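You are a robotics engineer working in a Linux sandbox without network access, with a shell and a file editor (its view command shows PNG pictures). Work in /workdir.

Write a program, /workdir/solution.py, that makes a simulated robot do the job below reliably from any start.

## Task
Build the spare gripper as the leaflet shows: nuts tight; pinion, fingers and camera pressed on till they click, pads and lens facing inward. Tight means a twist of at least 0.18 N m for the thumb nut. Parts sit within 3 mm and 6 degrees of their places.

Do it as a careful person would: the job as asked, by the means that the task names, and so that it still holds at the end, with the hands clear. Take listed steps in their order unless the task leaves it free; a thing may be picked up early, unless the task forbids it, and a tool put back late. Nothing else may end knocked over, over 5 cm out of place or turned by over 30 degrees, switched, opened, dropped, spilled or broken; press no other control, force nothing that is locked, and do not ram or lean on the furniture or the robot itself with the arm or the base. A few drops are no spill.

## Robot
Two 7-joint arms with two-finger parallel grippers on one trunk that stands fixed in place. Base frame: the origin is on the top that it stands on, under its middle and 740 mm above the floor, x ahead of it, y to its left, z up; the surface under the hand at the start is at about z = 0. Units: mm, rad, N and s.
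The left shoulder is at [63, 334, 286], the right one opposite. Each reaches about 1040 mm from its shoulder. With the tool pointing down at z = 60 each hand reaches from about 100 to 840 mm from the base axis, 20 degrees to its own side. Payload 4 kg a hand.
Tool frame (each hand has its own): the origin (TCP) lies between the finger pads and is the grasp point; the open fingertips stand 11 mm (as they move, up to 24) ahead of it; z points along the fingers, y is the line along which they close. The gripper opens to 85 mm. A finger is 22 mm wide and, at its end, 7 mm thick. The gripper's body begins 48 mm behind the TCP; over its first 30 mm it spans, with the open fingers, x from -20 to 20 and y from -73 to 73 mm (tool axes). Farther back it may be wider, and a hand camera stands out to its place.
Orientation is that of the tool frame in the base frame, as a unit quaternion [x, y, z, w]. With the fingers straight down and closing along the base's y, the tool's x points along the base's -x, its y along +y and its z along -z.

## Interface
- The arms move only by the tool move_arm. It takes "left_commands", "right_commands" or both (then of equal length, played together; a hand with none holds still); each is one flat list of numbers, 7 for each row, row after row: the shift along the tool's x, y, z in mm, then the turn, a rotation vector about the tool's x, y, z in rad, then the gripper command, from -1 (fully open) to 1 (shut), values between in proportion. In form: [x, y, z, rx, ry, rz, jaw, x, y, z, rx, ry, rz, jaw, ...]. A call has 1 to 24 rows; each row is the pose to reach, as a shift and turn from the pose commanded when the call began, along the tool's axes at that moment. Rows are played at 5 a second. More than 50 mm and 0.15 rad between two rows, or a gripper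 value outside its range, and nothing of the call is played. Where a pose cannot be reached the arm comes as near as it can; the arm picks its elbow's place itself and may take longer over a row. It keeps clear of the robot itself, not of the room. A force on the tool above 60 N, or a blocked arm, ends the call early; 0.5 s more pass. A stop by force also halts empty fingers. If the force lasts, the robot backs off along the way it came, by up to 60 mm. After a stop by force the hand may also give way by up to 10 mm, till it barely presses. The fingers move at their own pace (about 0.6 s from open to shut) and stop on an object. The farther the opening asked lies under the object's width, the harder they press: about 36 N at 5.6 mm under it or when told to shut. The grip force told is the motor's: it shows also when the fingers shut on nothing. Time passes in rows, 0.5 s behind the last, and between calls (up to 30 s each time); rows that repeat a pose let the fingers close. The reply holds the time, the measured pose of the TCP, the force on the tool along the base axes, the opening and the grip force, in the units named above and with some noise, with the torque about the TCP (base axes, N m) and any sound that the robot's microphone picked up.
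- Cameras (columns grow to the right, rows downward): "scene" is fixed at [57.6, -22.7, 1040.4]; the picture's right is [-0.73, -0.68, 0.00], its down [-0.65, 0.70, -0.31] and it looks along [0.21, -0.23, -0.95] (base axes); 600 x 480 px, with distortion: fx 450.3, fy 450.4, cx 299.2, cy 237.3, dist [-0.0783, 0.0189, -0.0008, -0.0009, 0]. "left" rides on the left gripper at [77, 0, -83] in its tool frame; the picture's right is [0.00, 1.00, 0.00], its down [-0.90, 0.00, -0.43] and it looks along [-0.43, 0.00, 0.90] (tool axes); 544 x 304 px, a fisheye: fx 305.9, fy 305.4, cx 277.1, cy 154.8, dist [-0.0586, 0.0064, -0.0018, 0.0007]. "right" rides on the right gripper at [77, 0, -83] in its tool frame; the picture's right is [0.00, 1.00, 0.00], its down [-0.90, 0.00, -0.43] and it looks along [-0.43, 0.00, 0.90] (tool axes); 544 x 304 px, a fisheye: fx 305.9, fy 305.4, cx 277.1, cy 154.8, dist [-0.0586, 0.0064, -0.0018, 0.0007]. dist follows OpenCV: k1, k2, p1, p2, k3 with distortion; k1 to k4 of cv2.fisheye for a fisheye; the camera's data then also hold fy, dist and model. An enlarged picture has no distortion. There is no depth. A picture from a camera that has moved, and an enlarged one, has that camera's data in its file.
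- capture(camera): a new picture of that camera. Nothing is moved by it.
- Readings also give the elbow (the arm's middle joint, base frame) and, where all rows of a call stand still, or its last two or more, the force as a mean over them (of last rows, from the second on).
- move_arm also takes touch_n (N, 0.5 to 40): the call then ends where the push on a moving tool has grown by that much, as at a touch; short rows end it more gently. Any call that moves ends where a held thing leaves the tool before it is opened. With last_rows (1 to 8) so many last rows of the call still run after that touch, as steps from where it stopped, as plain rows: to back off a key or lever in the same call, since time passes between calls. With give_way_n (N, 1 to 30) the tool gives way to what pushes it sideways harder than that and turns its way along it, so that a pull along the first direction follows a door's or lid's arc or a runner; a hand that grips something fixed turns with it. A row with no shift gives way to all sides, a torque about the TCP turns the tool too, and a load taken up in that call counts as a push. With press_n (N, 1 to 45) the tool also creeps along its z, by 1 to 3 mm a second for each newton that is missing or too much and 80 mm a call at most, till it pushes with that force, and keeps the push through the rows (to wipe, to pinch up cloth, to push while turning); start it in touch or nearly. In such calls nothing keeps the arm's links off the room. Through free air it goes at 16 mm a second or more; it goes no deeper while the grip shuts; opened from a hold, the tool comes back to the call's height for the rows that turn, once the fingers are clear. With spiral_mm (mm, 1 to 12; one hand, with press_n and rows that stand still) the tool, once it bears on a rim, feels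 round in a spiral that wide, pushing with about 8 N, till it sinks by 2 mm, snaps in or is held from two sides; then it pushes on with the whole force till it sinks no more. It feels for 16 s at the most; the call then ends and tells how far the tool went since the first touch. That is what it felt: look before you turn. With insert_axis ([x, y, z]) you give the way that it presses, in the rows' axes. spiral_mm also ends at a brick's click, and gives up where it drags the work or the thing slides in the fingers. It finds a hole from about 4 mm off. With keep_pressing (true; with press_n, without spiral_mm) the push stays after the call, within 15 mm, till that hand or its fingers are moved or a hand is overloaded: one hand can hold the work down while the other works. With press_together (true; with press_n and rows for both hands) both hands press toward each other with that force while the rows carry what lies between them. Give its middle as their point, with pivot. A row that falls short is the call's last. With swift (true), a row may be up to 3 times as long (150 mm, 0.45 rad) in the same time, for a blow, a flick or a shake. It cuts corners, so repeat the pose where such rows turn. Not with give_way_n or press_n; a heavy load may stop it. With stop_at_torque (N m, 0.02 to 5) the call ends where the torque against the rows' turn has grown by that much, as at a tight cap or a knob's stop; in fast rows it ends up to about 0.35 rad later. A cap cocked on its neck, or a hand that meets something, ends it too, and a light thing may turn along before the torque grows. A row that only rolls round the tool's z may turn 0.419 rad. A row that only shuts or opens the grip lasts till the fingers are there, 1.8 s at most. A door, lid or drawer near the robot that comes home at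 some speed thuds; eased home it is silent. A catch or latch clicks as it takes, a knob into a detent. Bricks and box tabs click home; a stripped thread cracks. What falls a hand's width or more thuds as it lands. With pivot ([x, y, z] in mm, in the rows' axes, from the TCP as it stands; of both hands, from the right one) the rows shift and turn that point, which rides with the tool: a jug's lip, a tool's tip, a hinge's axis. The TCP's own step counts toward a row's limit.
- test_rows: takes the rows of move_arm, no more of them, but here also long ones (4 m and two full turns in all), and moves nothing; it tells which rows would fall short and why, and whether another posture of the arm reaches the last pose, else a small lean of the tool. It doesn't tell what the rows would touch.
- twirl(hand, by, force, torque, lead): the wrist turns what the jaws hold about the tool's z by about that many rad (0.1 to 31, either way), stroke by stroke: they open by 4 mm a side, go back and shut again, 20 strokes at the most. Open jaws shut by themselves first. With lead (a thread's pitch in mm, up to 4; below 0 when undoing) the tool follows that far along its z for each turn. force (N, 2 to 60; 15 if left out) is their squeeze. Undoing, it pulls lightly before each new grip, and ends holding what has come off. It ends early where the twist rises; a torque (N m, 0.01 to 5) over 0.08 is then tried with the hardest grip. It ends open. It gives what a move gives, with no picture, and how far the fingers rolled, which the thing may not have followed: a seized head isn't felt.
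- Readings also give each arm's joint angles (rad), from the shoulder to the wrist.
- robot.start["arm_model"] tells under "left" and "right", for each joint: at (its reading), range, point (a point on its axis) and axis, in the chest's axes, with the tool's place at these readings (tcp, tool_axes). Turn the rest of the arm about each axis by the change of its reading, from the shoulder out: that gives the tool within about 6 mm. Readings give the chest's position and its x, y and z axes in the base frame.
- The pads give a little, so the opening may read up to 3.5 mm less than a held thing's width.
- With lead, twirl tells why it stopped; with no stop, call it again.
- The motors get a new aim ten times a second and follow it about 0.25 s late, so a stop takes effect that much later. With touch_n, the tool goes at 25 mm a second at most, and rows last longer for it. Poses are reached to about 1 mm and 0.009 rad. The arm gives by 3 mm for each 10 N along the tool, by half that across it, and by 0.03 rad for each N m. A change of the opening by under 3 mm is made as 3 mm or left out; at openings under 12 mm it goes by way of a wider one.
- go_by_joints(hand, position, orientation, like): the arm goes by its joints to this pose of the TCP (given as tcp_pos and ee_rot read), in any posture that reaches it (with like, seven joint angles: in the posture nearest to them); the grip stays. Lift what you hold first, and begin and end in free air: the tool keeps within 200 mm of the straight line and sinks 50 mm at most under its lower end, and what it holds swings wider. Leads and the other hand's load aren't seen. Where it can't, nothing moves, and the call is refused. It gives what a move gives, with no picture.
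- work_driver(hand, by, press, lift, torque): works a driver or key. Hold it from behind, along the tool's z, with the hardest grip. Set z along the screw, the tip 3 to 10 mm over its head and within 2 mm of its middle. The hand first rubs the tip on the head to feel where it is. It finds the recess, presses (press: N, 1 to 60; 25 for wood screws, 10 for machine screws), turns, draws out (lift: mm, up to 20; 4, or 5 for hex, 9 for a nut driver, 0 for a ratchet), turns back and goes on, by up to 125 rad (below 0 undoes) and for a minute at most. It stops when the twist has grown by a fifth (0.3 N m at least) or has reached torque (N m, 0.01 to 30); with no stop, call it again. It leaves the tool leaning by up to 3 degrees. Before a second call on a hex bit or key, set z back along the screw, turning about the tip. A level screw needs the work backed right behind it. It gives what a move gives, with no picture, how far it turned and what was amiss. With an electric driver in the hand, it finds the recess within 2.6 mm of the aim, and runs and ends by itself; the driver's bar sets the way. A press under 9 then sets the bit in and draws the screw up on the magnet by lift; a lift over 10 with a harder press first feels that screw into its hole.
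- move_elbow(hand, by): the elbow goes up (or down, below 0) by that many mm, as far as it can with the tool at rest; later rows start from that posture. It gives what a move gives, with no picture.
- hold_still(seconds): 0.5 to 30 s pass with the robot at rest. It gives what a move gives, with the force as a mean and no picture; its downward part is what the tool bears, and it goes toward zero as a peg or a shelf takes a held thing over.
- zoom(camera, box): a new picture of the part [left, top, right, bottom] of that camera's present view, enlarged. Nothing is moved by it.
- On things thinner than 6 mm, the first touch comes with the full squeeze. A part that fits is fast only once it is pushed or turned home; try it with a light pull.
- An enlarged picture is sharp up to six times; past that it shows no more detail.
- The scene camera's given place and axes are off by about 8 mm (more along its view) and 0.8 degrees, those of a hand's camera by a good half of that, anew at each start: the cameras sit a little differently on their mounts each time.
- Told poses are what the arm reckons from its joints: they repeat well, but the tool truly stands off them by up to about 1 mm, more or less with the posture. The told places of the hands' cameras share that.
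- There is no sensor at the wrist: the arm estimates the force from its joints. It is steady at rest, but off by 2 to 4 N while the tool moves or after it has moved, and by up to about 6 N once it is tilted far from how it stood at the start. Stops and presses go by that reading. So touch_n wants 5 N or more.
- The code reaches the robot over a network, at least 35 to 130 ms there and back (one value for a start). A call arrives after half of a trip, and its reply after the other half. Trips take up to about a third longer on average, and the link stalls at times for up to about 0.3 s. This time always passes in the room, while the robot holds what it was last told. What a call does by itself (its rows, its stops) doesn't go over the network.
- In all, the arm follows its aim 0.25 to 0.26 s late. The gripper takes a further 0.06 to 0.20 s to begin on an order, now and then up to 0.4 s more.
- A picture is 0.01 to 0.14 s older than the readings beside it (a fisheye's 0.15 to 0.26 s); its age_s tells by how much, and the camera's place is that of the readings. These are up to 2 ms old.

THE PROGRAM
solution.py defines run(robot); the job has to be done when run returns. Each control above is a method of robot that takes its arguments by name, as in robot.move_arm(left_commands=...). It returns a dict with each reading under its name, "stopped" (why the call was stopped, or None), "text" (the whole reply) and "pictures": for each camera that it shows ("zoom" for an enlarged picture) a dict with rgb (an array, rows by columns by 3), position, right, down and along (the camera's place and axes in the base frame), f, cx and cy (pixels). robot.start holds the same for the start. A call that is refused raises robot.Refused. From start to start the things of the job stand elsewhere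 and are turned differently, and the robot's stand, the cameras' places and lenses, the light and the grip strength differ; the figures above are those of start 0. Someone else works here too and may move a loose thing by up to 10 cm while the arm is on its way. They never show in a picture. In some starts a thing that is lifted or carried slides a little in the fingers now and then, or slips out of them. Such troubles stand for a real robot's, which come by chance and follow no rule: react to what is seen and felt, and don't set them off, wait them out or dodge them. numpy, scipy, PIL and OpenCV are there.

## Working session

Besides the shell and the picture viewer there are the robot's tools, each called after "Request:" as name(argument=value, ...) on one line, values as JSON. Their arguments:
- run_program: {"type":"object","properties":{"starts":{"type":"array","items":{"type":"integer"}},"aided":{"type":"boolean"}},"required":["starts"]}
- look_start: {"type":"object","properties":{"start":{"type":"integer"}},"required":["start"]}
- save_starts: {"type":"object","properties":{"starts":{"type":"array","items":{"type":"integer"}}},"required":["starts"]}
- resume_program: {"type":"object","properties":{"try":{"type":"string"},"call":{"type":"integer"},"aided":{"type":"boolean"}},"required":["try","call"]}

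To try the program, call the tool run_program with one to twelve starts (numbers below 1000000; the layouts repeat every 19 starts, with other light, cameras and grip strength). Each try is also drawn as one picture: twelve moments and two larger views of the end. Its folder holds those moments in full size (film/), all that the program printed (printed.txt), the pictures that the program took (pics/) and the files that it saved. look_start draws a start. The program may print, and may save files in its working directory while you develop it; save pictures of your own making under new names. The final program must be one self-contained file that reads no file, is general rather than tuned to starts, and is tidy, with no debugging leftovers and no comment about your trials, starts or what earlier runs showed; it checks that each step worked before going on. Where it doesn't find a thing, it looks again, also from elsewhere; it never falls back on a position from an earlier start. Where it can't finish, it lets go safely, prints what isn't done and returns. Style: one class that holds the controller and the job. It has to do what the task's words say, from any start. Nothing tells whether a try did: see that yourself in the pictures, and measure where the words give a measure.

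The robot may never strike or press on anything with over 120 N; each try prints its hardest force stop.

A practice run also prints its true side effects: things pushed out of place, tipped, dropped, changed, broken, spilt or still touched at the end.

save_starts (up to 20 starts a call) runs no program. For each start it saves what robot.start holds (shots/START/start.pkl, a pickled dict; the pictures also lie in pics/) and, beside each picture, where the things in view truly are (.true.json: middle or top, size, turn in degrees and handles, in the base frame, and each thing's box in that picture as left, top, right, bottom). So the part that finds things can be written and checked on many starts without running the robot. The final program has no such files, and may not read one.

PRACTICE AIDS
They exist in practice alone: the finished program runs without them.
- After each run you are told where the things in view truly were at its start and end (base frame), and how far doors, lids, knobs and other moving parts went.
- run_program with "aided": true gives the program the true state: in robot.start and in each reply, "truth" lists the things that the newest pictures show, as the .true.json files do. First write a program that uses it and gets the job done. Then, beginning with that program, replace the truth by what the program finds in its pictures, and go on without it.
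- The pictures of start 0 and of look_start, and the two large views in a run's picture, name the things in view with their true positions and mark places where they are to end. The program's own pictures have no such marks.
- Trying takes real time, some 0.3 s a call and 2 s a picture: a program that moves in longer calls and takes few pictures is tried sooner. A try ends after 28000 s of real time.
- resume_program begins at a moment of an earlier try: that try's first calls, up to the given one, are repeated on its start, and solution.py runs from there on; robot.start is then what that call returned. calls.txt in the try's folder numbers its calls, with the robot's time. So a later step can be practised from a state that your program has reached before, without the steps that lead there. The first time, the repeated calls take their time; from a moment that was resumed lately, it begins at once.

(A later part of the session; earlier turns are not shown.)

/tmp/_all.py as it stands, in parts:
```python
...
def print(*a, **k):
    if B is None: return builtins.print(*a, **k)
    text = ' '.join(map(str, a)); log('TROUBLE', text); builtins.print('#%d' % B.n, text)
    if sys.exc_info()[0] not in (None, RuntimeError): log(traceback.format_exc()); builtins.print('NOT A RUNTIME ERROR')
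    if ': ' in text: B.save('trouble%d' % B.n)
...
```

Request:
run_program(starts=[130,131,132,133,134,135,136,137,138,139,140,141], aided=true)

```text
start 130: the program ran to its end; ended at 1299 s after 755 calls; force stops 0; side effects: none; picture: runs/041_start130/film.png
truly, at the start (base frame, mm): servo motor middle [440.0, -65.0, 23.0], turned 64.0 degrees; toothed rack middle [254.0, 111.0, 22.0], turned 64.0 degrees; toothed rack middle [438.0, 151.0, 16.0], turned -132.0 degrees; slotted cover middle [337.0, -260.0, 21.0], turned -90.0 degrees; camera bracket middle [257.0, -310.0, 47.0], turned -90.0 degrees; thumb nut middle [122.0, 13.0, 8.0], turned -18.0 degrees; gripper finger middle [132.0, -129.0, 14.0], turned -63.0 degrees; thumb nut middle [408.0, 274.0, 8.0], turned -81.0 degrees; gripper finger middle [211.0, -257.0, 16.0], turned 70.0 degrees; brass pinion middle [472.0, 49.0, 5.0], turned -170.0 degrees; wrist camera middle [173.0, -434.0, 15.0], turned -165.0 degrees; gripper leaflet middle [625.0, -18.0, 133.0], turned -89.0 degrees; gripper housing middle [249.0, -70.0, 47.0], turned -90.0 degrees
truly, at the end (base frame, mm): servo motor middle [237.0, -70.0, 47.0], turned 90.0 degrees; toothed rack middle [246.0, -70.0, 78.0], turned 90.0 degrees; toothed rack middle [229.0, -70.0, 78.0], turned -90.0 degrees; slotted cover middle [238.0, -70.0, 75.0], turned -90.0 degrees; camera bracket middle [297.0, -70.0, 59.0], turned -90.0 degrees; thumb nut middle [237.0, -144.0, 85.0], turned -54.0 degrees; gripper finger middle [237.0, -36.0, 112.0], turned -90.0 degrees; thumb nut middle [237.0, 4.0, 85.0], turned -116.0 degrees; gripper finger middle [237.0, -103.0, 112.0], turned 90.0 degrees; wrist camera middle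 [295.0, -70.0, 101.0], turned -91.0 degrees; small peg board middle [262.0, 291.0, 79.0], turned 180.0 degrees; stand foot middle [246.0, 550.0, 21.0], turned -90.0 degrees; hexagon plug middle [211.0, 398.0, 18.0], turned -90.0 degrees; hexagon plug middle [301.0, 398.0, 18.0], turned -90.0 degrees; hexagon plug middle [211.0, 338.0, 18.0], turned -90.0 degrees; hexagon plug middle [301.0, 338.0, 18.0], turned -90.0 degrees
#67 motor: the motor is not where it was
#755 The gripper is built.

start 131: the program ran to its end; ended at 1507 s after 869 calls; force stops 0; side effects: none; picture: runs/041_start131/film.png
truly, at the start (base frame, mm): servo motor middle [254.0, 83.0, 23.0], turned 162.0 degrees; toothed rack middle [154.0, 119.0, 19.0], turned -12.0 degrees; toothed rack middle [66.0, 179.0, 22.0], turned 13.0 degrees; slotted cover middle [351.0, -176.0, 21.0], turned -49.0 degrees; camera bracket middle [330.0, -250.0, 47.0], turned -45.0 degrees; thumb nut middle [88.0, 79.0, 14.0], turned 133.0 degrees; gripper finger middle [422.0, -60.0, 10.0], turned -173.0 degrees; thumb nut middle [-125.0, -22.0, 8.0], turned 145.0 degrees; gripper finger middle [203.0, 2.0, 16.0], turned -152.0 degrees; brass pinion middle [-51.0, 136.0, 7.0], turned -68.0 degrees; wrist camera middle [198.0, -252.0, 21.0], turned -86.0 degrees; gripper leaflet middle [519.0, 134.0, 133.0], turned -41.0 degrees
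truly, at the end (base frame, mm): servo motor middle [146.0, -94.0, 47.0], turned 135.0 degrees; toothed rack middle [141.0, -100.0, 78.0], turned -45.0 degrees; slotted cover middle [146.0, -95.0, 75.0], turned -45.0 degrees; camera bracket middle [189.0, -52.0, 59.0], turned -45.0 degrees; thumb nut middle [94.0, -42.0, 85.0], turned 106.0 degrees; gripper finger middle [169.0, -117.0, 112.0], turned 135.0 degrees; thumb nut middle [198.0, -146.0, 85.0], turned 46.0 degrees; gripper finger middle [123.0, -70.0, 112.0], turned -45.0 degrees; wrist camera middle [187.0, -54.0, 101.0], turned -44.0 degrees; stand foot middle [-286.0, 351.0, 21.0], turned -45.0 degrees; stand leaflet middle [29.0, 665.0, 133.0], turned -45.0 degrees; stand upright middle [-385.0, 469.0, 13.0], turned -45.0 degrees
#284 first nut: the jaws did not close on the nut as planned
#869 The gripper is built.

start 132: the program ran to its end; ended at 1368 s after 749 calls; force stops 0; side effects: none; picture: runs/041_start132/film.png
truly, at the start (base frame, mm): servo motor middle [62.0, -83.0, 27.0], turned 169.0 degrees; toothed rack middle [110.0, 167.0, 22.0], turned 145.0 degrees; toothed rack middle [251.0, 167.0, 16.0], turned -9.0 degrees; slotted cover middle [422.0, -158.0, 21.0], turned -45.0 degrees; camera bracket middle [401.0, -250.0, 47.0], turned -45.0 degrees; thumb nut middle [303.0, 94.0, 8.0], turned -115.0 degrees; gripper finger middle [305.0, -1.0, 16.0], turned 110.0 degrees; thumb nut middle [74.0, 75.0, 14.0], turned -174.0 degrees; gripper finger middle [159.0, 52.0, 16.0], turned -22.0 degrees; brass pinion middle [158.0, -159.0, 10.0], turned -121.0 degrees; wrist camera middle [183.0, -302.0, 15.0], turned 152.0 degrees; gripper leaflet middle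 [428.0, 273.0, 133.0], turned -53.0 degrees; gripper housing middle [226.0, -85.0, 47.0], turned -45.0 degrees
truly, at the end (base frame, mm): servo motor middle [217.0, -94.0, 47.0], turned 135.0 degrees; toothed rack middle [223.0, -88.0, 78.0], turned 135.0 degrees; toothed rack middle [211.0, -100.0, 78.0], turned -45.0 degrees; slotted cover middle [217.0, -94.0, 75.0], turned -45.0 degrees; camera bracket middle [260.0, -52.0, 59.0], turned -45.0 degrees; thumb nut middle [269.0, -147.0, 85.0], turned -133.0 degrees; gripper finger middle [193.0, -70.0, 112.0], turned -45.0 degrees; thumb nut middle [165.0, -42.0, 85.0], turned 165.0 degrees; gripper finger middle [241.0, -118.0, 112.0], turned 135.0 degrees; wrist camera middle [258.0, -54.0, 101.0], turned -45.0 degrees; gripper leaflet middle [428.0, 273.0, 133.0], turned -53.0 degrees; stand leaflet middle [100.0, 665.0, 133.0], turned -45.0 degrees
#535 first finger: the left arm did not come to its posture (stopped: stopped (left hand): the held thing left the tool; the commanded pose is now the measured one)
#749 The gripper is built.

start 133: the program ran to its end; ended at 1377 s after 758 calls; force stops 0; side effects: none; picture: runs/041_start133/film.png
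truly, at the start (base frame, mm): servo motor middle [138.0, -155.0, 26.0], turned -90.0 degrees; toothed rack middle [440.0, -404.0, 16.0], turned -98.0 degrees; toothed rack middle [387.0, -90.0, 20.0], turned 56.0 degrees; slotted cover middle [337.0, -360.0, 21.0], turned -90.0 degrees; camera bracket middle [257.0, -410.0, 47.0], turned -90.0 degrees; thumb nut middle [101.0, 81.0, 8.0], turned -44.0 degrees; gripper finger middle [191.0, -482.0, 13.0], turned -150.0 degrees; thumb nut middle [69.0, -137.0, 8.0], turned -160.0 degrees; gripper finger middle [265.0, -324.0, 16.0], turned 143.0 degrees; brass pinion middle [378.0, 61.0, 9.0], turned 134.0 degrees; wrist camera middle [424.0, -261.0, 15.0], turned -161.0 degrees; gripper leaflet middle [586.0, -92.0, 133.0], turned -97.0 degrees; gripper housing middle [249.0, -170.0, 47.0], turned -90.0 degrees; small peg board middle [262.0, 191.0, 79.0], turned 180.0 degrees
truly, at the end (base frame, mm): servo motor middle [237.0, -171.0, 47.0], turned -90.0 degrees; toothed rack middle [245.0, -170.0, 78.0], turned 90.0 degrees; slotted cover middle [238.0, -170.0, 75.0], turned -90.0 degrees; camera bracket middle [297.0, -170.0, 59.0], turned -90.0 degrees; thumb nut middle [237.0, -96.0, 85.0], turned -57.0 degrees; gripper finger middle [237.0, -204.0, 112.0], turned 90.0 degrees; thumb nut middle [237.0, -244.0, 85.0], turned -177.0 degrees; gripper finger middle [237.0, -137.0, 112.0], turned -90.0 degrees; wrist camera middle [295.0, -170.0, 101.0], turned -90.0 degrees; stand foot middle [246.0, 450.0, 21.0], turned -90.0 degrees; small peg board middle [262.0, 191.0, 79.0], turned 180.0 degrees; hexagon plug middle [301.0, 298.0, 18.0], turned -90.0 degrees; hexagon plug middle [301.0, 238.0, 18.0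], turned -90.0 degrees; hexagon plug middle [211.0, 298.0, 18.0], turned -90.0 degrees
#758 The gripper is built.

start 134: the program ran to its end; ended at 1889 s after 987 calls; force stops 0; side effects: none; picture: runs/041_start134/film.png
truly, at the start (base frame, mm): servo motor middle [459.0, 106.0, 23.0], turned 30.0 degrees; toothed rack middle [406.0, -91.0, 20.0], turned -168.0 degrees; toothed rack middle [153.0, 181.0, 22.0], turned 135.0 degrees; slotted cover middle [337.0, -260.0, 21.0], turned -90.0 degrees; camera bracket middle [257.0, -310.0, 47.0], turned -90.0 degrees; thumb nut middle [418.0, 213.0, 8.0], turned -100.0 degrees; gripper finger middle [127.0, -128.0, 10.0], turned 131.0 degrees; thumb nut middle [275.0, 229.0, 8.0], turned -124.0 degrees; gripper finger middle [470.0, -200.0, 10.0], turned -169.0 degrees; brass pinion middle [363.0, 92.0, 11.0], turned 161.0 degrees; wrist camera middle [261.0, -240.0, 21.0], turned -129.0 degrees; gripper leaflet middle [650.0, -180.0, 133.0], turned -98.0 degrees; gripper housing middle [249.0, -70.0, 47.0], turned -90.0 degrees; small peg board middle [262.0, 291.0, 79.0], turned 180.0 degrees
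truly, at the end (base frame, mm): servo motor middle [237.0, -70.0, 47.0], turned 90.0 degrees; toothed rack middle [229.0, -69.0, 78.0], turned -90.0 degrees; slotted cover middle [237.0, -71.0, 75.0], turned -90.0 degrees; camera bracket middle [297.0, -70.0, 59.0], turned -90.0 degrees; thumb nut middle [237.0, -144.0, 85.0], turned -146.0 degrees; gripper finger middle [237.0, -36.0, 112.0], turned -90.0 degrees; thumb nut middle [237.0, 4.0, 85.0], turned -149.0 degrees; gripper finger middle [237.0, -103.0, 112.0], turned 90.0 degrees; wrist camera middle [294.0, -70.0, 101.0], turned -90.0 degrees; small peg board middle [262.0, 291.0, 79.0], turned 180.0 degrees; stand foot middle [246.0, 550.0, 21.0], turned -90.0 degrees; hexagon plug middle [211.0, 398.0, 18.0], turned -90.0 degrees; hexagon plug middle [301.0, 398.0, 18.0], turned -90.0 degrees; hexagon plug middle [211.0, 338.0, 18.0], turned -90.0 degrees; hexagon plug middle [301.0, 338.0, 18.0], turned -90.0 degrees
#70 motor: the motor is not where it was
#298 first nut: the nut is not between the jaws
#352 first nut: the nut did not come up with the hand
#425 shove nut True
#439 shove nut True
#481 first nut: the nut cannot be gripped the right way
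#987 The gripper is built.

start 135: the program ran to its end; ended at 1444 s after 823 calls; force stops 0; side effects: none; picture: runs/041_start135/film.png
truly, at the start (base frame, mm): servo motor middle [100.0, -232.0, 23.0], turned 147.0 degrees; toothed rack middle [316.0, 107.0, 16.0], turned 91.0 degrees; toothed rack middle [218.0, 174.0, 16.0], turned -96.0 degrees; slotted cover middle [422.0, -158.0, 21.0], turned -45.0 degrees; camera bracket middle [401.0, -250.0, 47.0], turned -45.0 degrees; thumb nut middle [150.0, -182.0, 8.0], turned 61.0 degrees; gripper finger middle [322.0, -285.0, 16.0], turned -3.0 degrees; thumb nut middle [10.0, 146.0, 8.0], turned -11.0 degrees; gripper finger middle [465.0, -85.0, 10.0], turned 176.0 degrees; brass pinion middle [289.0, 19.0, 11.0], turned -20.0 degrees; wrist camera middle [506.0, -276.0, 15.0], turned 175.0 degrees; gripper leaflet middle [474.0, 189.0, 133.0], turned -49.0 degrees; gripper housing middle [226.0, -85.0, 47.0], turned -45.0 degrees
truly, at the end (base frame, mm): servo motor middle [217.0, -94.0, 47.0], turned 135.0 degrees; toothed rack middle [222.0, -87.0, 78.0], turned 135.0 degrees; toothed rack middle [210.0, -98.0, 78.0], turned -45.0 degrees; slotted cover middle [216.0, -94.0, 75.0], turned -45.0 degrees; camera bracket middle [259.0, -51.0, 59.0], turned -45.0 degrees; thumb nut middle [269.0, -146.0, 85.0], turned 47.0 degrees; gripper finger middle [193.0, -69.0, 112.0], turned -45.0 degrees; thumb nut middle [165.0, -42.0, 85.0], turned -44.0 degrees; gripper finger middle [240.0, -116.0, 112.0], turned 135.0 degrees; wrist camera middle [258.0, -53.0, 101.0], turned -45.0 degrees; stand leaflet middle [100.0, 665.0, 133.0], turned -45.0 degrees
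#103 motor: the left arm did not come to its posture (stopped: stopped (left hand): the held thing left the tool; the commanded pose is now the measured one)
#586 first finger: the finger did not come up with the hand
#823 The gripper is built.

start 136: the program ran to its end; ended at 1503 s after 806 calls; force stops 0; side effects: none; picture: runs/041_start136/film.png
truly, at the start (base frame, mm): servo motor middle [403.0, -278.0, 23.0], turned 96.0 degrees; toothed rack middle [-26.0, -158.0, 16.0], turned -25.0 degrees; toothed rack middle [360.0, -471.0, 19.0], turned -27.0 degrees; slotted cover middle [287.0, -610.0, 21.0], turned -90.0 degrees; camera bracket middle [207.0, -660.0, 47.0], turned -90.0 degrees; thumb nut middle [-29.0, -322.0, 8.0], turned -178.0 degrees; gripper finger middle [282.0, -732.0, 10.0], turned -133.0 degrees; thumb nut middle [262.0, -240.0, 14.0], turned 172.0 degrees; gripper finger middle [306.0, -342.0, 16.0], turned -121.0 degrees; brass pinion middle [332.0, -402.0, 8.0], turned 150.0 degrees; wrist camera middle [433.0, -608.0, 15.0], turned 49.0 degrees; small peg board middle [212.0, -59.0, 79.0], turned 180.0 degrees; gripper leaflet middle [564.0, -320.0, 133.0], turned -84.0 degrees; gripper housing middle [199.0, -420.0, 47.0], turned -90.0 degrees; hexagon plug middle [251.0, -12.0, 18.0], turned -90.0 degrees; hexagon plug middle [251.0, 48.0, 18.0], turned -90.0 degrees
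truly, at the end (base frame, mm): servo motor middle [187.0, -420.0, 47.0], turned 90.0 degrees; toothed rack middle [195.0, -421.0, 78.0], turned 90.0 degrees; toothed rack middle [179.0, -419.0, 78.0], turned -89.0 degrees; slotted cover middle [187.0, -419.0, 75.0], turned -91.0 degrees; camera bracket middle [247.0, -420.0, 59.0], turned -90.0 degrees; thumb nut middle [187.0, -346.0, 85.0], turned 28.0 degrees; gripper finger middle [187.0, -454.0, 112.0], turned 90.0 degrees; thumb nut middle [187.0, -494.0, 85.0], turned 119.0 degrees; gripper finger middle [187.0, -385.0, 112.0], turned -90.0 degrees; wrist camera middle [245.0, -420.0, 101.0], turned -90.0 degrees; stand gusset middle [262.0, 465.0, 59.0], turned -90.0 degrees; stand upright middle [210.0, 354.0, 13.0], turned -90.0 degrees; stand upright middle [215.0, 413.0, 13.0], turned -90.0 degrees; stand foot middle [196.0, 200.0, 21.0], turned -90.0 degrees
#806 The gripper is built.

start 137: the program ran to its end; ended at 3003 s after 1565 calls; force stops 0; side effects: none; picture: runs/041_start137/film.png
truly, at the start (base frame, mm): servo motor middle [405.0, 196.0, 15.0], turned 104.0 degrees; toothed rack middle [167.0, 113.0, 20.0], turned 28.0 degrees; toothed rack middle [457.0, -151.0, 16.0], turned 137.0 degrees; slotted cover middle [326.0, -270.0, 21.0], turned -91.0 degrees; camera bracket middle [257.0, -310.0, 47.0], turned -90.0 degrees; thumb nut middle [469.0, 84.0, 8.0], turned -121.0 degrees; gripper finger middle [359.0, -52.0, 16.0], turned -57.0 degrees; thumb nut middle [143.0, 223.0, 8.0], turned 28.0 degrees; gripper finger middle [162.0, 27.0, 16.0], turned 137.0 degrees; brass pinion middle [305.0, 211.0, 11.0], turned -178.0 degrees; wrist camera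 middle [99.0, -96.0, 15.0], turned -26.0 degrees; gripper leaflet middle [669.0, -88.0, 133.0], turned -92.0 degrees; small peg board middle [262.0, 291.0, 79.0], turned 180.0 degrees; gripper housing middle [249.0, -70.0, 47.0], turned -90.0 degrees; hexagon plug middle [301.0, 338.0, 18.0], turned -90.0 degrees
truly, at the end (base frame, mm): servo motor middle [237.0, -70.0, 47.0], turned 90.0 degrees; toothed rack middle [245.0, -68.0, 78.0], turned 90.0 degrees; toothed rack middle [229.0, -69.0, 78.0], turned -90.0 degrees; slotted cover middle [237.0, -70.0, 75.0], turned -90.0 degrees; camera bracket middle [257.0, -310.0, 47.0], turned -90.0 degrees; thumb nut middle [237.0, -144.0, 85.0], turned -149.0 degrees; gripper finger middle [359.0, -52.0, 16.0], turned -57.0 degrees; thumb nut middle [587.0, 554.0, 14.0], turned -56.0 degrees; gripper finger middle [162.0, 27.0, 16.0], turned 137.0 degrees; wrist camera middle [99.0, -96.0, 15.0], turned -26.0 degrees; small peg board middle [262.0, 291.0, 79.0], turned 180.0 degrees; stand foot middle [246.0, 550.0, 21.0], turned -90.0 degrees; hexagon plug middle [211.0, 398.0, 18.0], turned -90.0 degrees; hexagon plug middle [301.0, 398.0, 18.0], turned -90.0 degrees; hexagon plug middle [211.0, 338.0, 18.0], turned -90.0 degrees; hexagon plug middle [301.0, 338.0, 18.0], turned -90.0 degrees
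#437 second nut: the right arm did not come to its posture (stopped: stopped (right hand): the held thing left the tool; the commanded pose is now the measured one)
#523 second nut: no nut was found
#634 second nut: no nut was found
#739 second nut: no nut was found
#845 second nut: no nut was found
#948 second nut: no nut was found
#1052 second nut: no nut was found
#1157 second nut: no nut was found
#1255 second nut: no nut was found
#1354 second nut: no nut was found
#1455 second nut: no nut was found
#1560 second nut: no nut was found
#1565 Not done: second nut, first finger, second finger, bracket, camera

start 138: the program ran to its end; ended at 1503 s after 840 calls; force stops 0; side effects: none; picture: runs/041_start138/film.png
truly, at the start (base frame, mm): servo motor middle [225.0, -158.0, 29.0], turned -106.0 degrees; toothed rack middle [381.0, -181.0, 16.0], turned -80.0 degrees; toothed rack middle [359.0, -470.0, 17.0], turned -45.0 degrees; slotted cover middle [267.0, -669.0, 21.0], turned -98.0 degrees; camera bracket middle [207.0, -710.0, 47.0], turned -90.0 degrees; thumb nut middle [378.0, -322.0, 8.0], turned -86.0 degrees; gripper finger middle [-4.0, -667.0, 10.0], turned -7.0 degrees; thumb nut middle [22.0, -503.0, 8.0], turned -150.0 degrees; gripper finger middle [172.0, -303.0, 16.0], turned 154.0 degrees; brass pinion middle [59.0, -413.0, 5.0], turned -27.0 degrees; wrist camera middle [376.0, -590.0, 15.0], turned -91.0 degrees; stand leaflet middle [641.0, 150.0, 133.0], turned -90.0 degrees; small peg board middle [212.0, -109.0, 79.0], turned 180.0 degrees; hexagon plug middle [251.0, -62.0, 18.0], turned -90.0 degrees; hexagon plug middle [251.0, -2.0, 18.0], turned -90.0 degrees; gripper housing middle [199.0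, -470.0, 47.0], turned -90.0 degrees
truly, at the end (base frame, mm): servo motor middle [188.0, -469.0, 47.0], turned 90.0 degrees; toothed rack middle [196.0, -469.0, 78.0], turned 90.0 degrees; toothed rack middle [179.0, -470.0, 78.0], turned -90.0 degrees; slotted cover middle [187.0, -470.0, 75.0], turned -90.0 degrees; camera bracket middle [247.0, -470.0, 59.0], turned -90.0 degrees; thumb nut middle [187.0, -396.0, 85.0], turned -123.0 degrees; gripper finger middle [188.0, -436.0, 112.0], turned -90.0 degrees; thumb nut middle [187.0, -544.0, 85.0], turned 175.0 degrees; gripper finger middle [187.0, -502.0, 112.0], turned 90.0 degrees; brass pinion middle [188.0, -469.0, 67.0], turned -25.0 degrees; wrist camera middle [245.0, -470.0, 101.0], turned -90.0 degrees; stand gusset middle [262.0, 415.0, 59.0], turned -90.0 degrees; stand upright middle [215.0, 363.0, 13.0], turned -90.0 degrees; stand upright middle [210.0, 304.0, 13.0], turned -90.0 degrees
#840 The gripper is built.

start 139: the program ran to its end; ended at 1564 s after 853 calls; force stops 0; side effects: none; picture: runs/041_start139/film.png
truly, at the start (base frame, mm): servo motor middle [98.0, -124.0, 27.0], turned -4.0 degrees; toothed rack middle [404.0, 22.0, 16.0], turned -5.0 degrees; toothed rack middle [25.0, -214.0, 16.0], turned 98.0 degrees; slotted cover middle [423.0, -176.0, 21.0], turned -45.0 degrees; camera bracket middle [401.0, -250.0, 47.0], turned -45.0 degrees; thumb nut middle [252.0, 126.0, 8.0], turned 52.0 degrees; gripper finger middle [379.0, -372.0, 14.0], turned 6.0 degrees; thumb nut middle [113.0, -3.0, 14.0], turned -54.0 degrees; gripper finger middle [304.0, 0.0, 16.0], turned 68.0 degrees; brass pinion middle [102.0, 136.0, 11.0],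 turned -158.0 degrees; wrist camera middle [256.0, -294.0, 15.0], turned -159.0 degrees; gripper leaflet middle [599.0, 92.0, 133.0], turned -34.0 degrees; gripper housing middle [226.0, -85.0, 47.0], turned -45.0 degrees
truly, at the end (base frame, mm): servo motor middle [217.0, -94.0, 47.0], turned -45.0 degrees; toothed rack middle [211.0, -99.0, 78.0], turned -45.0 degrees; slotted cover middle [218.0, -95.0, 75.0], turned -45.0 degrees; camera bracket middle [260.0, -52.0, 59.0], turned -45.0 degrees; thumb nut middle [165.0, -42.0, 85.0], turned 18.0 degrees; gripper finger middle [241.0, -118.0, 112.0], turned 135.0 degrees; thumb nut middle [269.0, -146.0, 85.0], turned -70.0 degrees; gripper finger middle [193.0, -69.0, 112.0], turned -45.0 degrees; wrist camera middle [258.0, -54.0, 101.0], turned -46.0 degrees; stand leaflet middle [100.0, 665.0, 133.0], turned -45.0 degrees
#90 motor: the motor is not where it was
#151 pinion: the right arm did not come to its posture (stopped: stopped (right hand): the held thing left the tool; the commanded pose is now the measured one)
#744 bracket: the right arm did not come to its posture (stopped: stopped (right hand): the held thing left the tool; the commanded pose is now the measured one)
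#853 The gripper is built.

start 140: the program ran to its end; ended at 1450 s after 759 calls; force stops 0; side effects: none; picture: runs/041_start140/film.png
truly, at the start (base frame, mm): servo motor middle [317.0, -442.0, 29.0], turned 40.0 degrees; toothed rack middle [364.0, -247.0, 16.0], turned 148.0 degrees; toothed rack middle [225.0, -258.0, 22.0], turned -118.0 degrees; slotted cover middle [284.0, -625.0, 21.0], turned -89.0 degrees; camera bracket middle [207.0, -660.0, 47.0], turned -90.0 degrees; thumb nut middle [107.0, -229.0, 14.0], turned 151.0 degrees; gripper finger middle [3.0, -472.0, 10.0], turned 2.0 degrees; thumb nut middle [429.0, -118.0, 8.0], turned 94.0 degrees; gripper finger middle [370.0, -585.0, 10.0], turned 126.0 degrees; brass pinion middle [378.0, -450.0, 5.0], turned -160.0 degrees; wrist camera middle [195.0, -776.0, 15.0], turned -124.0 degrees; gripper leaflet middle [535.0, -546.0, 133.0], turned -84.0 degrees; small peg board middle [212.0, -59.0, 79.0], turned 180.0 degrees; stand leaflet middle [641.0, 200.0, 133.0], turned -90.0 degrees; gripper housing middle [199.0, -420.0, 47.0], turned -90.0 degrees; hexagon plug middle [251.0, -12.0, 18.0], turned -90.0 degrees
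truly, at the end (base frame, mm): servo motor middle [187.0, -419.0, 47.0], turned -90.0 degrees; toothed rack middle [178.0, -418.0, 78.0], turned -90.0 degrees; toothed rack middle [196.0, -418.0, 78.0], turned 90.0 degrees; slotted cover middle [187.0, -419.0, 75.0], turned -91.0 degrees; camera bracket middle [247.0, -420.0, 59.0], turned -90.0 degrees; thumb nut middle [187.0, -494.0, 85.0], turned 93.0 degrees; gripper finger middle [187.0, -385.0, 112.0], turned -90.0 degrees; thumb nut middle [187.0, -346.0, 85.0], turned 63.0 degrees; gripper finger middle [187.0, -452.0, 112.0], turned 90.0 degrees; wrist camera middle [244.0, -420.0, 101.0], turned -90.0 degrees; stand gusset middle [262.0, 465.0, 59.0], turned -90.0 degrees; stand upright middle [210.0, 354.0, 13.0], turned -90.0 degrees; stand upright middle [215.0, 413.0, 13.0], turned -90.0 degrees; stand foot middle [196.0, 200.0, 21.0], turned -90.0 degrees
#759 The gripper is built.

start 141: the program ran to its end; ended at 1499 s after 839 calls; force stops 0; side effects: none; picture: runs/041_start141/film.png
truly, at the start (base frame, mm): servo motor middle [436.0, 28.0, 23.0], turned 92.0 degrees; toothed rack middle [411.0, -234.0, 16.0], turned -66.0 degrees; toothed rack middle [350.0, -46.0, 22.0], turned 88.0 degrees; slotted cover middle [324.0, -274.0, 21.0], turned -91.0 degrees; camera bracket middle [257.0, -310.0, 47.0], turned -90.0 degrees; thumb nut middle [412.0, -47.0, 8.0], turned -117.0 degrees; gripper finger middle [67.0, -213.0, 10.0], turned 167.0 degrees; thumb nut middle [143.0, 57.0, 11.0], turned 125.0 degrees; gripper finger middle [41.0, -109.0, 10.0], turned -24.0 degrees; brass pinion middle [175.0, 223.0, 10.0], turned -5.0 degrees; wrist camera middle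 [121.0, -162.0, 15.0], turned -64.0 degrees; gripper leaflet middle [594.0, 23.0, 133.0], turned -98.0 degrees; gripper housing middle [249.0, -70.0, 47.0], turned -90.0 degrees
truly, at the end (base frame, mm): servo motor middle [237.0, -69.0, 47.0], turned 90.0 degrees; toothed rack middle [229.0, -69.0, 78.0], turned -90.0 degrees; slotted cover middle [238.0, -69.0, 75.0], turned -90.0 degrees; camera bracket middle [297.0, -70.0, 59.0], turned -90.0 degrees; thumb nut middle [237.0, -144.0, 85.0], turned -145.0 degrees; gripper finger middle [237.0, -35.0, 112.0], turned -90.0 degrees; thumb nut middle [237.0, 4.0, 85.0], turned 120.0 degrees; gripper finger middle [238.0, -104.0, 112.0], turned 90.0 degrees; wrist camera middle [295.0, -70.0, 101.0], turned -90.0 degrees; small peg board middle [262.0, 291.0, 79.0], turned 180.0 degrees; stand foot middle [246.0, 550.0, 21.0], turned -90.0 degrees; hexagon plug middle [211.0, 398.0, 18.0], turned -90.0 degrees; hexagon plug middle [301.0, 398.0, 18.0], turned -90.0 degrees; hexagon plug middle [211.0, 338.0, 18.0], turned -90.0 degrees; hexagon plug middle [301.0, 338.0, 18.0], turned -90.0 degrees
#140 pinion: the right arm did not come to its posture (stopped: stopped (right hand): the held thing left the tool; the commanded pose is now the measured one)
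#247 second rack: the rack has slid too far in the jaws
#251 second rack: the right arm did not come to its posture (stopped: stopped (right hand): the held thing left the tool; the commanded pose is now the measured one)
#839 The gripper is built.
```

```bash
cd /workdir; grep -n "#42[0-9] \|#43[0-9] \|^plan" runs/041_start137/log.txt | cut -c1-200 | tail -22; ls runs/041_start137/film | head -20; python - <<'E'
import glob,json
for f in sorted(glob.glob('/workdir/runs/041_start137/film/*'))[-3:]: print(f)
E
```

```text
200:plan 1.09 right leans 0.24 0.06 w 12 gc 0.00 hov 75 to [-34.   0.  62.] cpu 1.58
242:plan 1.51 right leans 17.17 0.05 w 12 gc 0.00 hov 75 to [34.  0. 62.] cpu 0.11
281:plan 0.88 left leans 0.33 0.11 w 56 gc 0.00 hov 55 to [ 0. -0. 72.] cpu 0.26
327:plan 0.17 left leans 0.16 0.02 w 25.20 gc 0.00 hov 75 to [74.1  0.  83. ] cpu 0.74
462:  #420 715.50 go_by l  [-255.83 -130.51  106.71] lean 30 F [1.2, -0.3, -1.4] M [0.23, 0.2, 0.08] w 85.20 g 0.10 [ 1.72  0.4  -0.07  2.42  0.38  0.82  2.1 ] 
463:  #421 716.50 hold_ l {'seconds': 0.5} [-255.83 -130.51  106.71] lean 30 F [1.2, -0.2, -1.4] M [0.25, 0.18, 0.08] w 85.20 g 0.00  
469:plan 2.31 right leans 4.24 7.46 w 25.20 gc 0.00 hov 72 to [-74.1    0.01  83.  ] cpu 1.19
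470:  #423 723.40 go_by l  [-321.25   46.71  257.44] lean 20 F [-0.2, -1.8, -1.3] M [0.36, 0.05, -0.05] w 85.20 g 0.00 [0.97 0.03 0.29 2.07 0.28 1.27 0.87] 
471:  #424 727.70 go_by l  [-548.39  -29.43  420.02] lean 0 F [0.9, 0.7, -0.8] M [-0.02, 0.2, -0.04] w 85.20 g 0.00 [ 0.14 -0.35  0.56  1.72  0.18  1.71 -0.36] 
472:  #425 733.00 go_by r  [  73.3  -204.59  304.67] lean 8 F [-1.0, 0.1, -0.3] M [0.01, -0.22, 0.05] w 85.20 g 0.20 [ 0.98 -0.27 -0.67  2.04 -0.04  1.37 -0.89] 
473:  #426 737.20 go_by r  [-267.25  -73.76   92.  ] lean 4 F [-1.0, 1.9, 1.3] M [-0.18, -0.14, 0.11] w 85.20 g 0.10 [ 1.35  0.72 -0.    1.54 -0.06  0.82 -2.14] 
474:  #427 738.60 move_ r  [-267.35  -73.76   92.  ] lean 4 F [-0.2, 0.4, 0.5] M [-0.02, -0.05, 0.08] w 37.60 g 0.00  
475:  #428 738.60 test_ r  [-267.35  -73.76   92.  ] lean 4 F [-0.2, 0.4, 0.5] M [-0.02, -0.05, 0.08] w 37.60 g 0.00  every row is in reach
476:  #429 739.60 move_ r  [-275.62  -81.51   75.6 ] lean 4 F [2.6, 1.7, 1.2] M [-0.15, 0.31, 0.04] w 37.60 g 0.10  
478:  #431 740.40 move_ r  [-277.02  -81.41   75.5 ] lean 4 F [0.5, -0.3, 2.0] M [0.07, -0.02, 0.0] w 37.60 g 0.00  
479:  #432 743.40 move_ r {'touch_n': 10} [-292.86  -94.23   26.91] lean 4 F [-0.5, 1.5, -0.3] M [-0.03, -0.11, 0.09] w 37.60 g 0.00  
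480:  #433 744.50 move_ r  [-292.76  -94.23   27.01] lean 4 F [-0.4, 1.5, -0.2] M [-0.03, -0.12, 0.11] w 25.20 g 42.30  
481:  #434 745.90 move_ r {'touch_n': 18} [-292.07  -94.6    47.22] lean 4 F [2.4, 1.1, -0.5] M [-0.07, 0.31, -0.04] w 25.20 g 41.40  
482:  #435 747.50 move_ r  [-266.55  -73.26   91.7 ] lean 4 F [-1.0, 1.0, -1.0] M [-0.1, -0.09, 0.03] w 25.20 g 41.60  
484:  #437 749.60 go_by r  [-102.37   -0.46  156.48] lean 7 F [2.2, 0.4, 0.9] M [-0.01, 0.29, -0.05] w 0.00 g 33.80 [ 1.02  0.39 -0.01  1.92 -0.16  0.8  -1.71] stopped (right hand): the held thing lef
490:  #438 750.70 hold_ r {'seconds': 0.5} [-103.47   -1.27  155.78] lean 7 F [-0.5, 0.4, 1.6] M [0.0, -0.15, -0.04] w 0.00 g 33.20  
491:  #439 751.80 move_ r  [-103.37   -1.26  156.78] lean 7 F [-0.7, 1.2, 1.8] M [-0.09, -0.19, -0.03] w 24.80 g 0.00  
00_0s.png
01_61s.png
02_167s.png
03_268s.png
04_417s.png
05_797s.png
06_981s.png
07_1348s.png
08_1662s.png
09_2056s.png
10_2807s.png
11_3003s.png
/workdir/runs/041_start137/film/09_2056s.png
/workdir/runs/041_start137/film/10_2807s.png
/workdir/runs/041_start137/film/11_3003s.png
```

View /workdir/runs/041_start137/film.png

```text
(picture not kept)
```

```bash
cd /workdir; sed -n '/===== first nut/,/===== second nut/p' runs/041_start134/log.txt | grep -v "^fit\|hold_\|test_\|^survey\|go_by" | cut -c1-190 | head -110
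```

```text
===== first nut 395.30
ident 74 [-282.  181.    8.] ['nut'] nut 0.95/122 nut 0.58/30 TRUE [0.5 0.2 0.3] tilt 0 cpu 1.27
LOCATED nut [-282.05  181.47    7.9 ] tilt 0 TRUE [0.5 0.2 0.3] tilt 0
plan 0.44 left leans 0.19 0.13 w 25.20 gc 0.00 hov 75 to [74.09 -0.01 83.  ] cpu 0.74
  #269 412.40 move_ l  [-282.3   181.46  100.88] lean 0 F [-2.1, 0.7, -1.2] M [-0.25, -0.22, -0.07] w 37.20 g 0.10  
  #271 413.50 move_ l  [-282.37  181.     80.98] lean 0 F [-1.8, 0.3, -0.4] M [-0.06, -0.37, 0.06] w 37.20 g 0.20  
  #273 414.40 move_ l  [-282.37  181.     81.18] lean 0 F [-1.8, 0.3, -0.6] M [-0.05, -0.37, 0.07] w 37.20 g 0.10  
  #274 417.40 move_ l {'touch_n': 10} [-282.29  180.79   26.08] lean 0 F [-0.6, 0.9, 1.0] M [-0.15, -0.15, 0.09] w 37.20 g 0.00  
  #275 418.50 move_ l  [-282.29  180.89   26.18] lean 0 F [-0.5, 0.7, 1.1] M [-0.15, -0.15, 0.08] w 25.20 g 28.20  
  #276 419.90 move_ l {'touch_n': 18} [-282.62  181.05   46.78] lean 0 F [-0.4, -1.2, -2.5] M [0.15, -0.01, -0.1] w 25.20 g 29.00  
  #277 421.50 move_ l  [-281.7   181.66  101.08] lean 0 F [-1.7, 0.2, -1.3] M [0.04, -0.18, -0.06] w 25.20 g 25.80  
load 79 True share 0.92 [ 0.36 -0.04  0.61 -0.55 -0.3   0.16] TRUE [ 1.9 -0.2  0.8] tilt 0
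load 81 True share 0.81 [-0.03  0.03 -0.32  0.44  0.06 -0.2 ] TRUE [0.7 0.1 0.6] tilt 0
  #285 428.30 move_ l  [ 73.78  -0.48 117.8 ] lean 0 F [-2.8, 0.4, -0.1] M [-0.05, -0.37, 0.17] w 24.80 g 29.30  
  #286 429.80 move_ l {'touch_n': 6} [ 74.08  -0.17 110.81] lean 0 F [-2.2, 0.4, -0.1] M [0.0, -0.29, 0.22] w 24.80 g 28.60  stopped in row 3 (left hand): TOUCH
left [0.07 0.3  1.41]
  #287 431.30 move_ l  [ 74.08  -0.17 110.81] lean 0 F [-2.0, 0.2, -0.6] M [-0.02, -0.29, 0.24] w 33.10 g 0.00  
  #288 432.40 move_ l  [ 73.94  -0.52 163.8 ] lean 0 F [-0.7, -1.0, -0.9] M [0.27, -0.1, -0.12] w 33.10 g 0.10  
strokes left 0.07 85 cpu 3.13
  #290 440.80 move_ l  [ 73.95   0.18 158.31] lean 0 F [-1.5, -1.0, 0.5] M [0.11, -0.14, -0.02] w 33.10 g 0.10  
  #293 442.00 move_ l  [ 73.27  -0.34 127.94] lean 0 F [-0.8, -0.2, 0.6] M [0.01, -0.13, 0.18] w 33.10 g 0.00  
  #294 443.60 move_ l {'touch_n': 10} [ 74.    -0.22 103.74] lean 0 F [0.5, -3.0, -1.4] M [0.49, 0.05, 0.23] w 33.10 g 0.00  
  #297 446.50 move_ l  [ 74.4    0.27 104.25] lean 0 F [-1.6, -1.4, -1.9] M [0.25, -0.16, 0.06] w 33.10 g 0.00  
  #298 447.70 move_ l  [ 74.3    0.27 105.05] lean 0 F [-0.4, -1.0, 1.2] M [0.22, -0.1, 0.1] w 5.60 g 27.60  
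TROUBLE first nut: the nut is not between the jaws
SAVED trouble298 call 298
  #300 449.90 move_ l  [ 73.9   -0.12 104.54] lean 0 F [-0.9, -0.7, -0.2] M [0.19, -0.09, 0.05] w 24.80 g 0.10  
  #301 453.60 move_ l  [ 73.94  -0.58 158.74] lean 0 F [0.1, -0.3, -2.5] M [0.1, 0.11, -0.15] w 24.80 g 0.10  
  #302 454.80 move_ l  [ 74.44  -0.18 158.45] lean 1 F [-0.7, 0.6, -1.4] M [-0.03, -0.01, -0.03] w 84.80 g 0.10  
CHECK 84 first nut None tilt 0.3 share 0.18 clicked False TRUE [-44.7 -82.1 -73.6] tilt 90
ident 85 [-299.   38.    7.] ['nut'] nut 0.96/122 nut 0.57/29 TRUE [ 0.3 -0.5 -0.5] tilt 4 cpu 1.38
LOCATED nut [-298.97   38.58    7.74] tilt 3 TRUE [ 0.3 -0.5 -0.5] tilt 4
plan 1.90 right leans 5.52 7.50 w 25.20 gc 0.50 hov 165 to [  0. 180.   0.] cpu 269.01
  #319 537.50 move_ r  [-302.68   45.61  194.77] lean 5 F [-0.6, -1.7, -0.1] M [0.18, -0.12, -0.01] w 37.60 g 0.00  
  #321 539.40 move_ r  [-300.18   41.84   84.67] lean 5 F [0.0, -2.7, 2.1] M [0.29, -0.11, -0.04] w 37.60 g 0.10  
  #323 540.30 move_ r  [-300.08   42.04   84.87] lean 5 F [0.0, -2.6, 2.1] M [0.3, -0.11, -0.02] w 37.60 g 0.00  
  #324 543.20 move_ r {'touch_n': 10} [-298.53   39.76   29.77] lean 5 F [0.4, -1.9, 1.1] M [0.32, 0.06, 0.09] w 37.60 g 0.10  
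  #325 544.40 move_ r  [-299.23   39.56   31.27] lean 5 F [-2.6, -1.4, 4.5] M [0.14, -0.26, -0.08] w 25.20 g 29.00  
  #326 546.00 move_ r {'touch_n': 18} [-299.05   40.75   50.17] lean 5 F [-1.4, -1.7, -3.4] M [0.18, -0.18, -0.14] w 25.20 g 29.10  
  #327 549.20 move_ r  [-302.58   45.    195.17] lean 5 F [-0.5, -0.7, -0.8] M [0.08, -0.02, -0.04] w 25.20 g 28.60  
load 90 True share 0.86 [ 0.09 -0.01  0.03 -0.65  0.02 -0.4 ] TRUE [ 0.8 -0.8 -1. ] tilt 4
load 91 True share 0.90 [ 0.05 -0.01 -0.07 -0.07  0.05  0.04] TRUE [ 0.6 -1.1 -1. ] tilt 1
  #334 555.30 move_ r  [  1.83 181.71  41.2 ] lean 8 F [-1.8, -0.7, 1.6] M [0.17, -0.26, 0.04] w 25.20 g 28.80  
  #335 556.90 move_ r {'touch_n': 6} [  1.74 181.81  30.3 ] lean 8 F [-3.4, -0.8, 1.2] M [0.07, -0.44, 0.12] w 25.20 g 28.10  stopped in row 4 (right hand): TOUCH
left [-0.4  -0.06  0.51]
  #336 558.40 move_ r  [  1.74 181.91  30.3 ] lean 8 F [-3.1, -0.6, 1.0] M [0.08, -0.46, 0.11] w 33.10 g 0.10  
  #337 559.70 move_ r  [  2.17 182.08 105.7 ] lean 7 F [0.5, -1.6, 0.2] M [0.16, 0.06, -0.01] w 33.10 g 0.00  
ident 92 [ -0. 180.   7.] ['nut'] nut 0.97/120 nut 0.57/28 TRUE [ 0.3 -0.2 -1. ] tilt 0 cpu 1.10
LOCATED nut [  0.33 180.38   8.59] tilt 0 TRUE [ 0.3 -0.2 -1. ] tilt 0
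plan 0.21 right leans 0.36 0.00 w 25.20 gc 0.00 hov 75 to [  0. 180.   0.] cpu 262.07
  #345 602.40 move_ r  [  0.97 179.79 101.7 ] lean 0 F [-0.3, 0.9, 0.3] M [-0.12, -0.2, -0.02] w 37.20 g 0.00  
  #347 603.40 move_ r  [  0.69 180.19  81.8 ] lean 0 F [0.0, -0.4, 1.7] M [0.01, -0.03, 0.15] w 37.20 g 0.00  
  #349 604.30 move_ r  [  0.59 180.39  82.1 ] lean 0 F [0.0, -0.4, 1.7] M [0.03, -0.04, 0.16] w 37.20 g 0.00  
  #350 607.30 move_ r {'touch_n': 10} [  0.44 179.71  26.6 ] lean 0 F [-1.2, -3.5, 0.0] M [0.45, -0.12, 0.2] w 37.20 g 0.00  
  #351 608.50 move_ r  [  0.54 179.81  27.4 ] lean 0 F [-1.4, -3.4, -0.2] M [0.4, -0.15, 0.15] w 25.20 g 28.20  
  #352 610.00 move_ r {'touch_n': 18} [  0.22 179.91  47.3 ] lean 0 F [0.0, -0.3, -0.5] M [0.02, 0.04, 0.07] w 0.00 g 21.30  stopped in row 4 (right hand): the held thing left the tool; the 
STOPPED 352 move_arm stopped in row 4 (right hand): the held thing left the tool; the commanded pose is now the measured one
TROUBLE first nut: the nut did not come up with the hand
SAVED trouble352 call 352
  #354 612.20 move_ r  [  0.22 179.91  47.1 ] lean 0 F [-0.1, -0.2, -0.4] M [0.01, 0.05, 0.07] w 24.80 g 0.00  
  #355 614.00 move_ r  [  0.77 180.49 102.4 ] lean 0 F [0.1, 0.2, -2.8] M [-0.09, -0.08, 0.05] w 24.80 g 0.10  
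ident 98 [ -2. 177.  14.] ['rack', 'nut', 'camera'] nut 0.96/61 nut 0.74/31 rack -0.03/-107 TRUE [ 1.  -0.7 -0.9] tilt 0 cpu 0.73
ident 99 [ -1. 177.   7.] ['nut'] nut 0.97/123 nut 0.58/30 TRUE [-0.  -0.5 -1.4] tilt 0 cpu 1.36
LOCATED nut [ -0.92 177.73   9.  ] tilt 0 TRUE [-0.  -0.5 -1.4] tilt 0
plan 0.22 right leans 0.48 0.00 w 25.20 gc 0.00 hov 75 to [-120.  160.   -0.] cpu 266.94
  #367 670.40 move_ r  [ -0.53 178.09 102.5 ] lean 1 F [-2.2, 0.3, -1.5] M [-0.21, -0.22, -0.07] w 36.80 g 0.10  
  #369 671.50 move_ r  [ -0.01 177.09  82.3 ] lean 1 F [0.4, -1.2, 0.1] M [0.2, -0.01, 0.05] w 36.80 g 0.00  
  #371 672.40 move_ r  [ -0.11 177.29  82.6 ] lean 1 F [0.4, -1.2, 0.2] M [0.21, -0.02, 0.05] w 36.80 g 0.00  
  #372 675.50 move_ r {'touch_n': 10} [ -0.46 177.81  27.5 ] lean 1 F [0.3, -0.6, 1.5] M [0.12, -0.02, 0.14] w 36.80 g 0.00  
  #373 676.70 move_ r  [ -0.46 177.71  27.4 ] lean 1 F [0.3, -0.7, 1.4] M [0.1, -0.02, 0.1] w 25.20 g 28.80  
  #374 678.30 move_ r {'touch_n': 18} [ -0.18 178.31  47.9 ] lean 1 F [0.6, 0.3, -3.1] M [-0.18, -0.03, -0.05] w 25.20 g 28.80  
  #375 679.90 move_ r  [ -0.53 177.59 102.6 ] lean 1 F [1.8, -1.1, -1.3] M [0.11, 0.2, -0.13] w 25.20 g 29.00  
load 104 True share 0.88 [-0.3  -0.04 -0.63 -0.54 -0.08  0.12] TRUE [ 0.7 -0.1 -1.2] tilt 1
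load 105 True share 0.88 [-0.02 -0.   -0.02 -0.09 -0.1   0.  ] TRUE [-0.2  0.5 -1.3] tilt 1
  #382 684.50 move_ r  [-120.28  159.37   37.88] lean 0 F [-0.4, -1.5, -1.2] M [0.15, -0.03, 0.2] w 25.20 g 29.00  
  #383 686.00 move_ r {'touch_n': 6} [-120.17  159.77   27.08] lean 0 F [-0.4, 0.1, 1.6] M [-0.08, -0.06, 0.21] w 25.20 g 28.50  stopped in row 4 (right hand): TOUCH
left [0.19 0.2  1.31]
  #384 687.50 move_ r  [-120.17  159.67   27.08] lean 0 F [-0.4, 0.1, 1.0] M [-0.06, -0.08, 0.2] w 33.10 g 0.00  
  #385 688.90 move_ r  [-120.44  159.95  101.98] lean 0 F [0.2, -0.6, 0.0] M [0.09, -0.02, -0.02] w 33.10 g 0.10  
ident 106 [-120.  160.    8.] ['nut'] nut 0.97/123 nut 0.57/29 TRUE [-0.2  0.  -1.6] tilt 0 cpu 1.06
LOCATED nut [-120.44  159.93    9.08] tilt 0 TRUE [-0.2  0.  -1.6] tilt 0
plan 0.19 right leans 0.32 0.00 w 25.20 gc 0.00 hov 75 to [-120.  160.   -0.] cpu 259.91
  #393 732.20 move_ r  [-120.34  159.95  101.78] lean 0 F [0.9, -2.6, -1.8] M [0.35, 0.14, 0.14] w 37.20 g 0.20  
  #395 733.20 move_ r  [-120.12  159.95   82.18] lean 0 F [-1.4, 0.4, -0.7] M [-0.03, -0.23, 0.2] w 37.20 g 0.00  
  #397 734.10 move_ r  [-120.22  159.95   82.38] lean 0 F [-1.4, 0.4, -0.8] M [-0.03, -0.24, 0.2] w 37.20 g 0.10  
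  #398 736.90 move_ r {'touch_n': 10} [-119.77  159.37   27.18] lean 0 F [1.5, 0.5, 1.2] M [-0.07, 0.28, 0.18] w 37.20 g 0.10  
  #399 738.10 move_ r  [-119.97  159.47   27.18] lean 0 F [2.0, 0.5, 1.3] M [-0.05, 0.32, 0.16] w 25.20 g 28.50  
  #400 739.50 move_ r {'touch_n': 18} [-120.59  159.86   47.78] lean 0 F [0.3, -1.3, -1.9] M [0.18, 0.03, -0.09] w 25.20 g 28.70  
  #401 741.00 move_ r  [-120.54  160.05  102.38] lean 0 F [-0.3, -0.2, -1.4] M [0.05, -0.14, 0.02] w 25.20 g 29.30  
load 111 True share 0.95 [-0.01  0.05 -0.04  0.45  0.15  0.11] TRUE [ 0.5 -0.2 -1.8] tilt 1
load 112 True share 0.95 [ 0.01  0.   -0.01  0.05  0.07 -0.02] TRUE [ 0.7  0.1 -1. ] tilt 1
  #408 745.00 move_ r  [-120.68  160.17   38.48] lean 0 F [-0.2, 0.0, 1.3] M [0.04, -0.05, 0.09] w 25.20 g 29.40  
  #409 746.70 move_ r {'touch_n': 6} [-120.17  159.47   27.08] lean 1 F [-0.4, -1.4, 2.8] M [0.09, 0.07, 0.19] w 25.20 g 28.60  stopped in row 4 (right hand): TOUCH
left [-0.03 -0.24  0.98]
  #410 747.60 move_ r  [-120.17  159.57   26.98] lean 1 F [-0.1, -0.9, 2.1] M [0.1, 0.06, 0.19] w 33.10 g 0.10  
  #411 749.00 move_ r  [-120.04  159.55  101.38] lean 0 F [-0.9, 0.3, -0.5] M [0.04, -0.14, -0.06] w 33.10 g 0.00  
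ident 113 [-120.  160.    8.] ['nut'] nut 0.97/123 nut 0.60/37 TRUE [ 0.7 -0.1 -1.6] tilt 0 cpu 1.19
LOCATED nut [-120.59  160.08    9.06] tilt 0 TRUE [ 0.7 -0.1 -1.6] tilt 0
SAVED noplan417 call 417
SHOVE nut [-120.59  160.08    9.06]
  #419 798.00 move_ r  [-149.82  167.77   80.56] lean 0 F [-0.6, -0.8, -0.5] M [0.15, -0.03, 0.02] w 0.00 g 21.60  
  #421 798.80 move_ r  [-149.82  167.87   80.46] lean 0 F [-0.6, -0.8, -0.5] M [0.14, -0.04, 0.03] w 0.00 g 22.20  
  #422 801.80 move_ r {'touch_n': 10} [-149.77  168.09   25.96] lean 0 F [0.7, -0.5, 1.4] M [0.03, 0.21, 0.16] w 0.00 g 22.10  
  #423 805.80 move_ r {'touch_n': 10} [-100.87  154.66   25.7 ] lean 0 F [0.3, 0.0, -0.4] M [0.17, 0.14, 0.09] w 0.00 g 21.80  
  #424 808.30 move_ r  [-149.82  167.97   81.06] lean 0 F [-0.2, -1.8, -1.6] M [0.19, 0.02, -0.05] w 0.00 g 21.30  
  #425 809.70 move_ r  [-150.02  167.97   80.96] lean 0 F [-0.2, -1.8, -1.5] M [0.16, 0.01, -0.04] w 85.20 g 0.10  
SHOVED True [-71.7 146.9   9.1]
ident 117 [-72. 147.   8.] ['nut'] nut 0.97/121 nut 0.57/26 TRUE [ 0.  -0.5 -1.3] tilt 0 cpu 1.15
LOCATED nut [-76.97 148.72   8.84] tilt 0 TRUE [ 0.  -0.5 -1.3] tilt 0
SAVED noplan431 call 431
```

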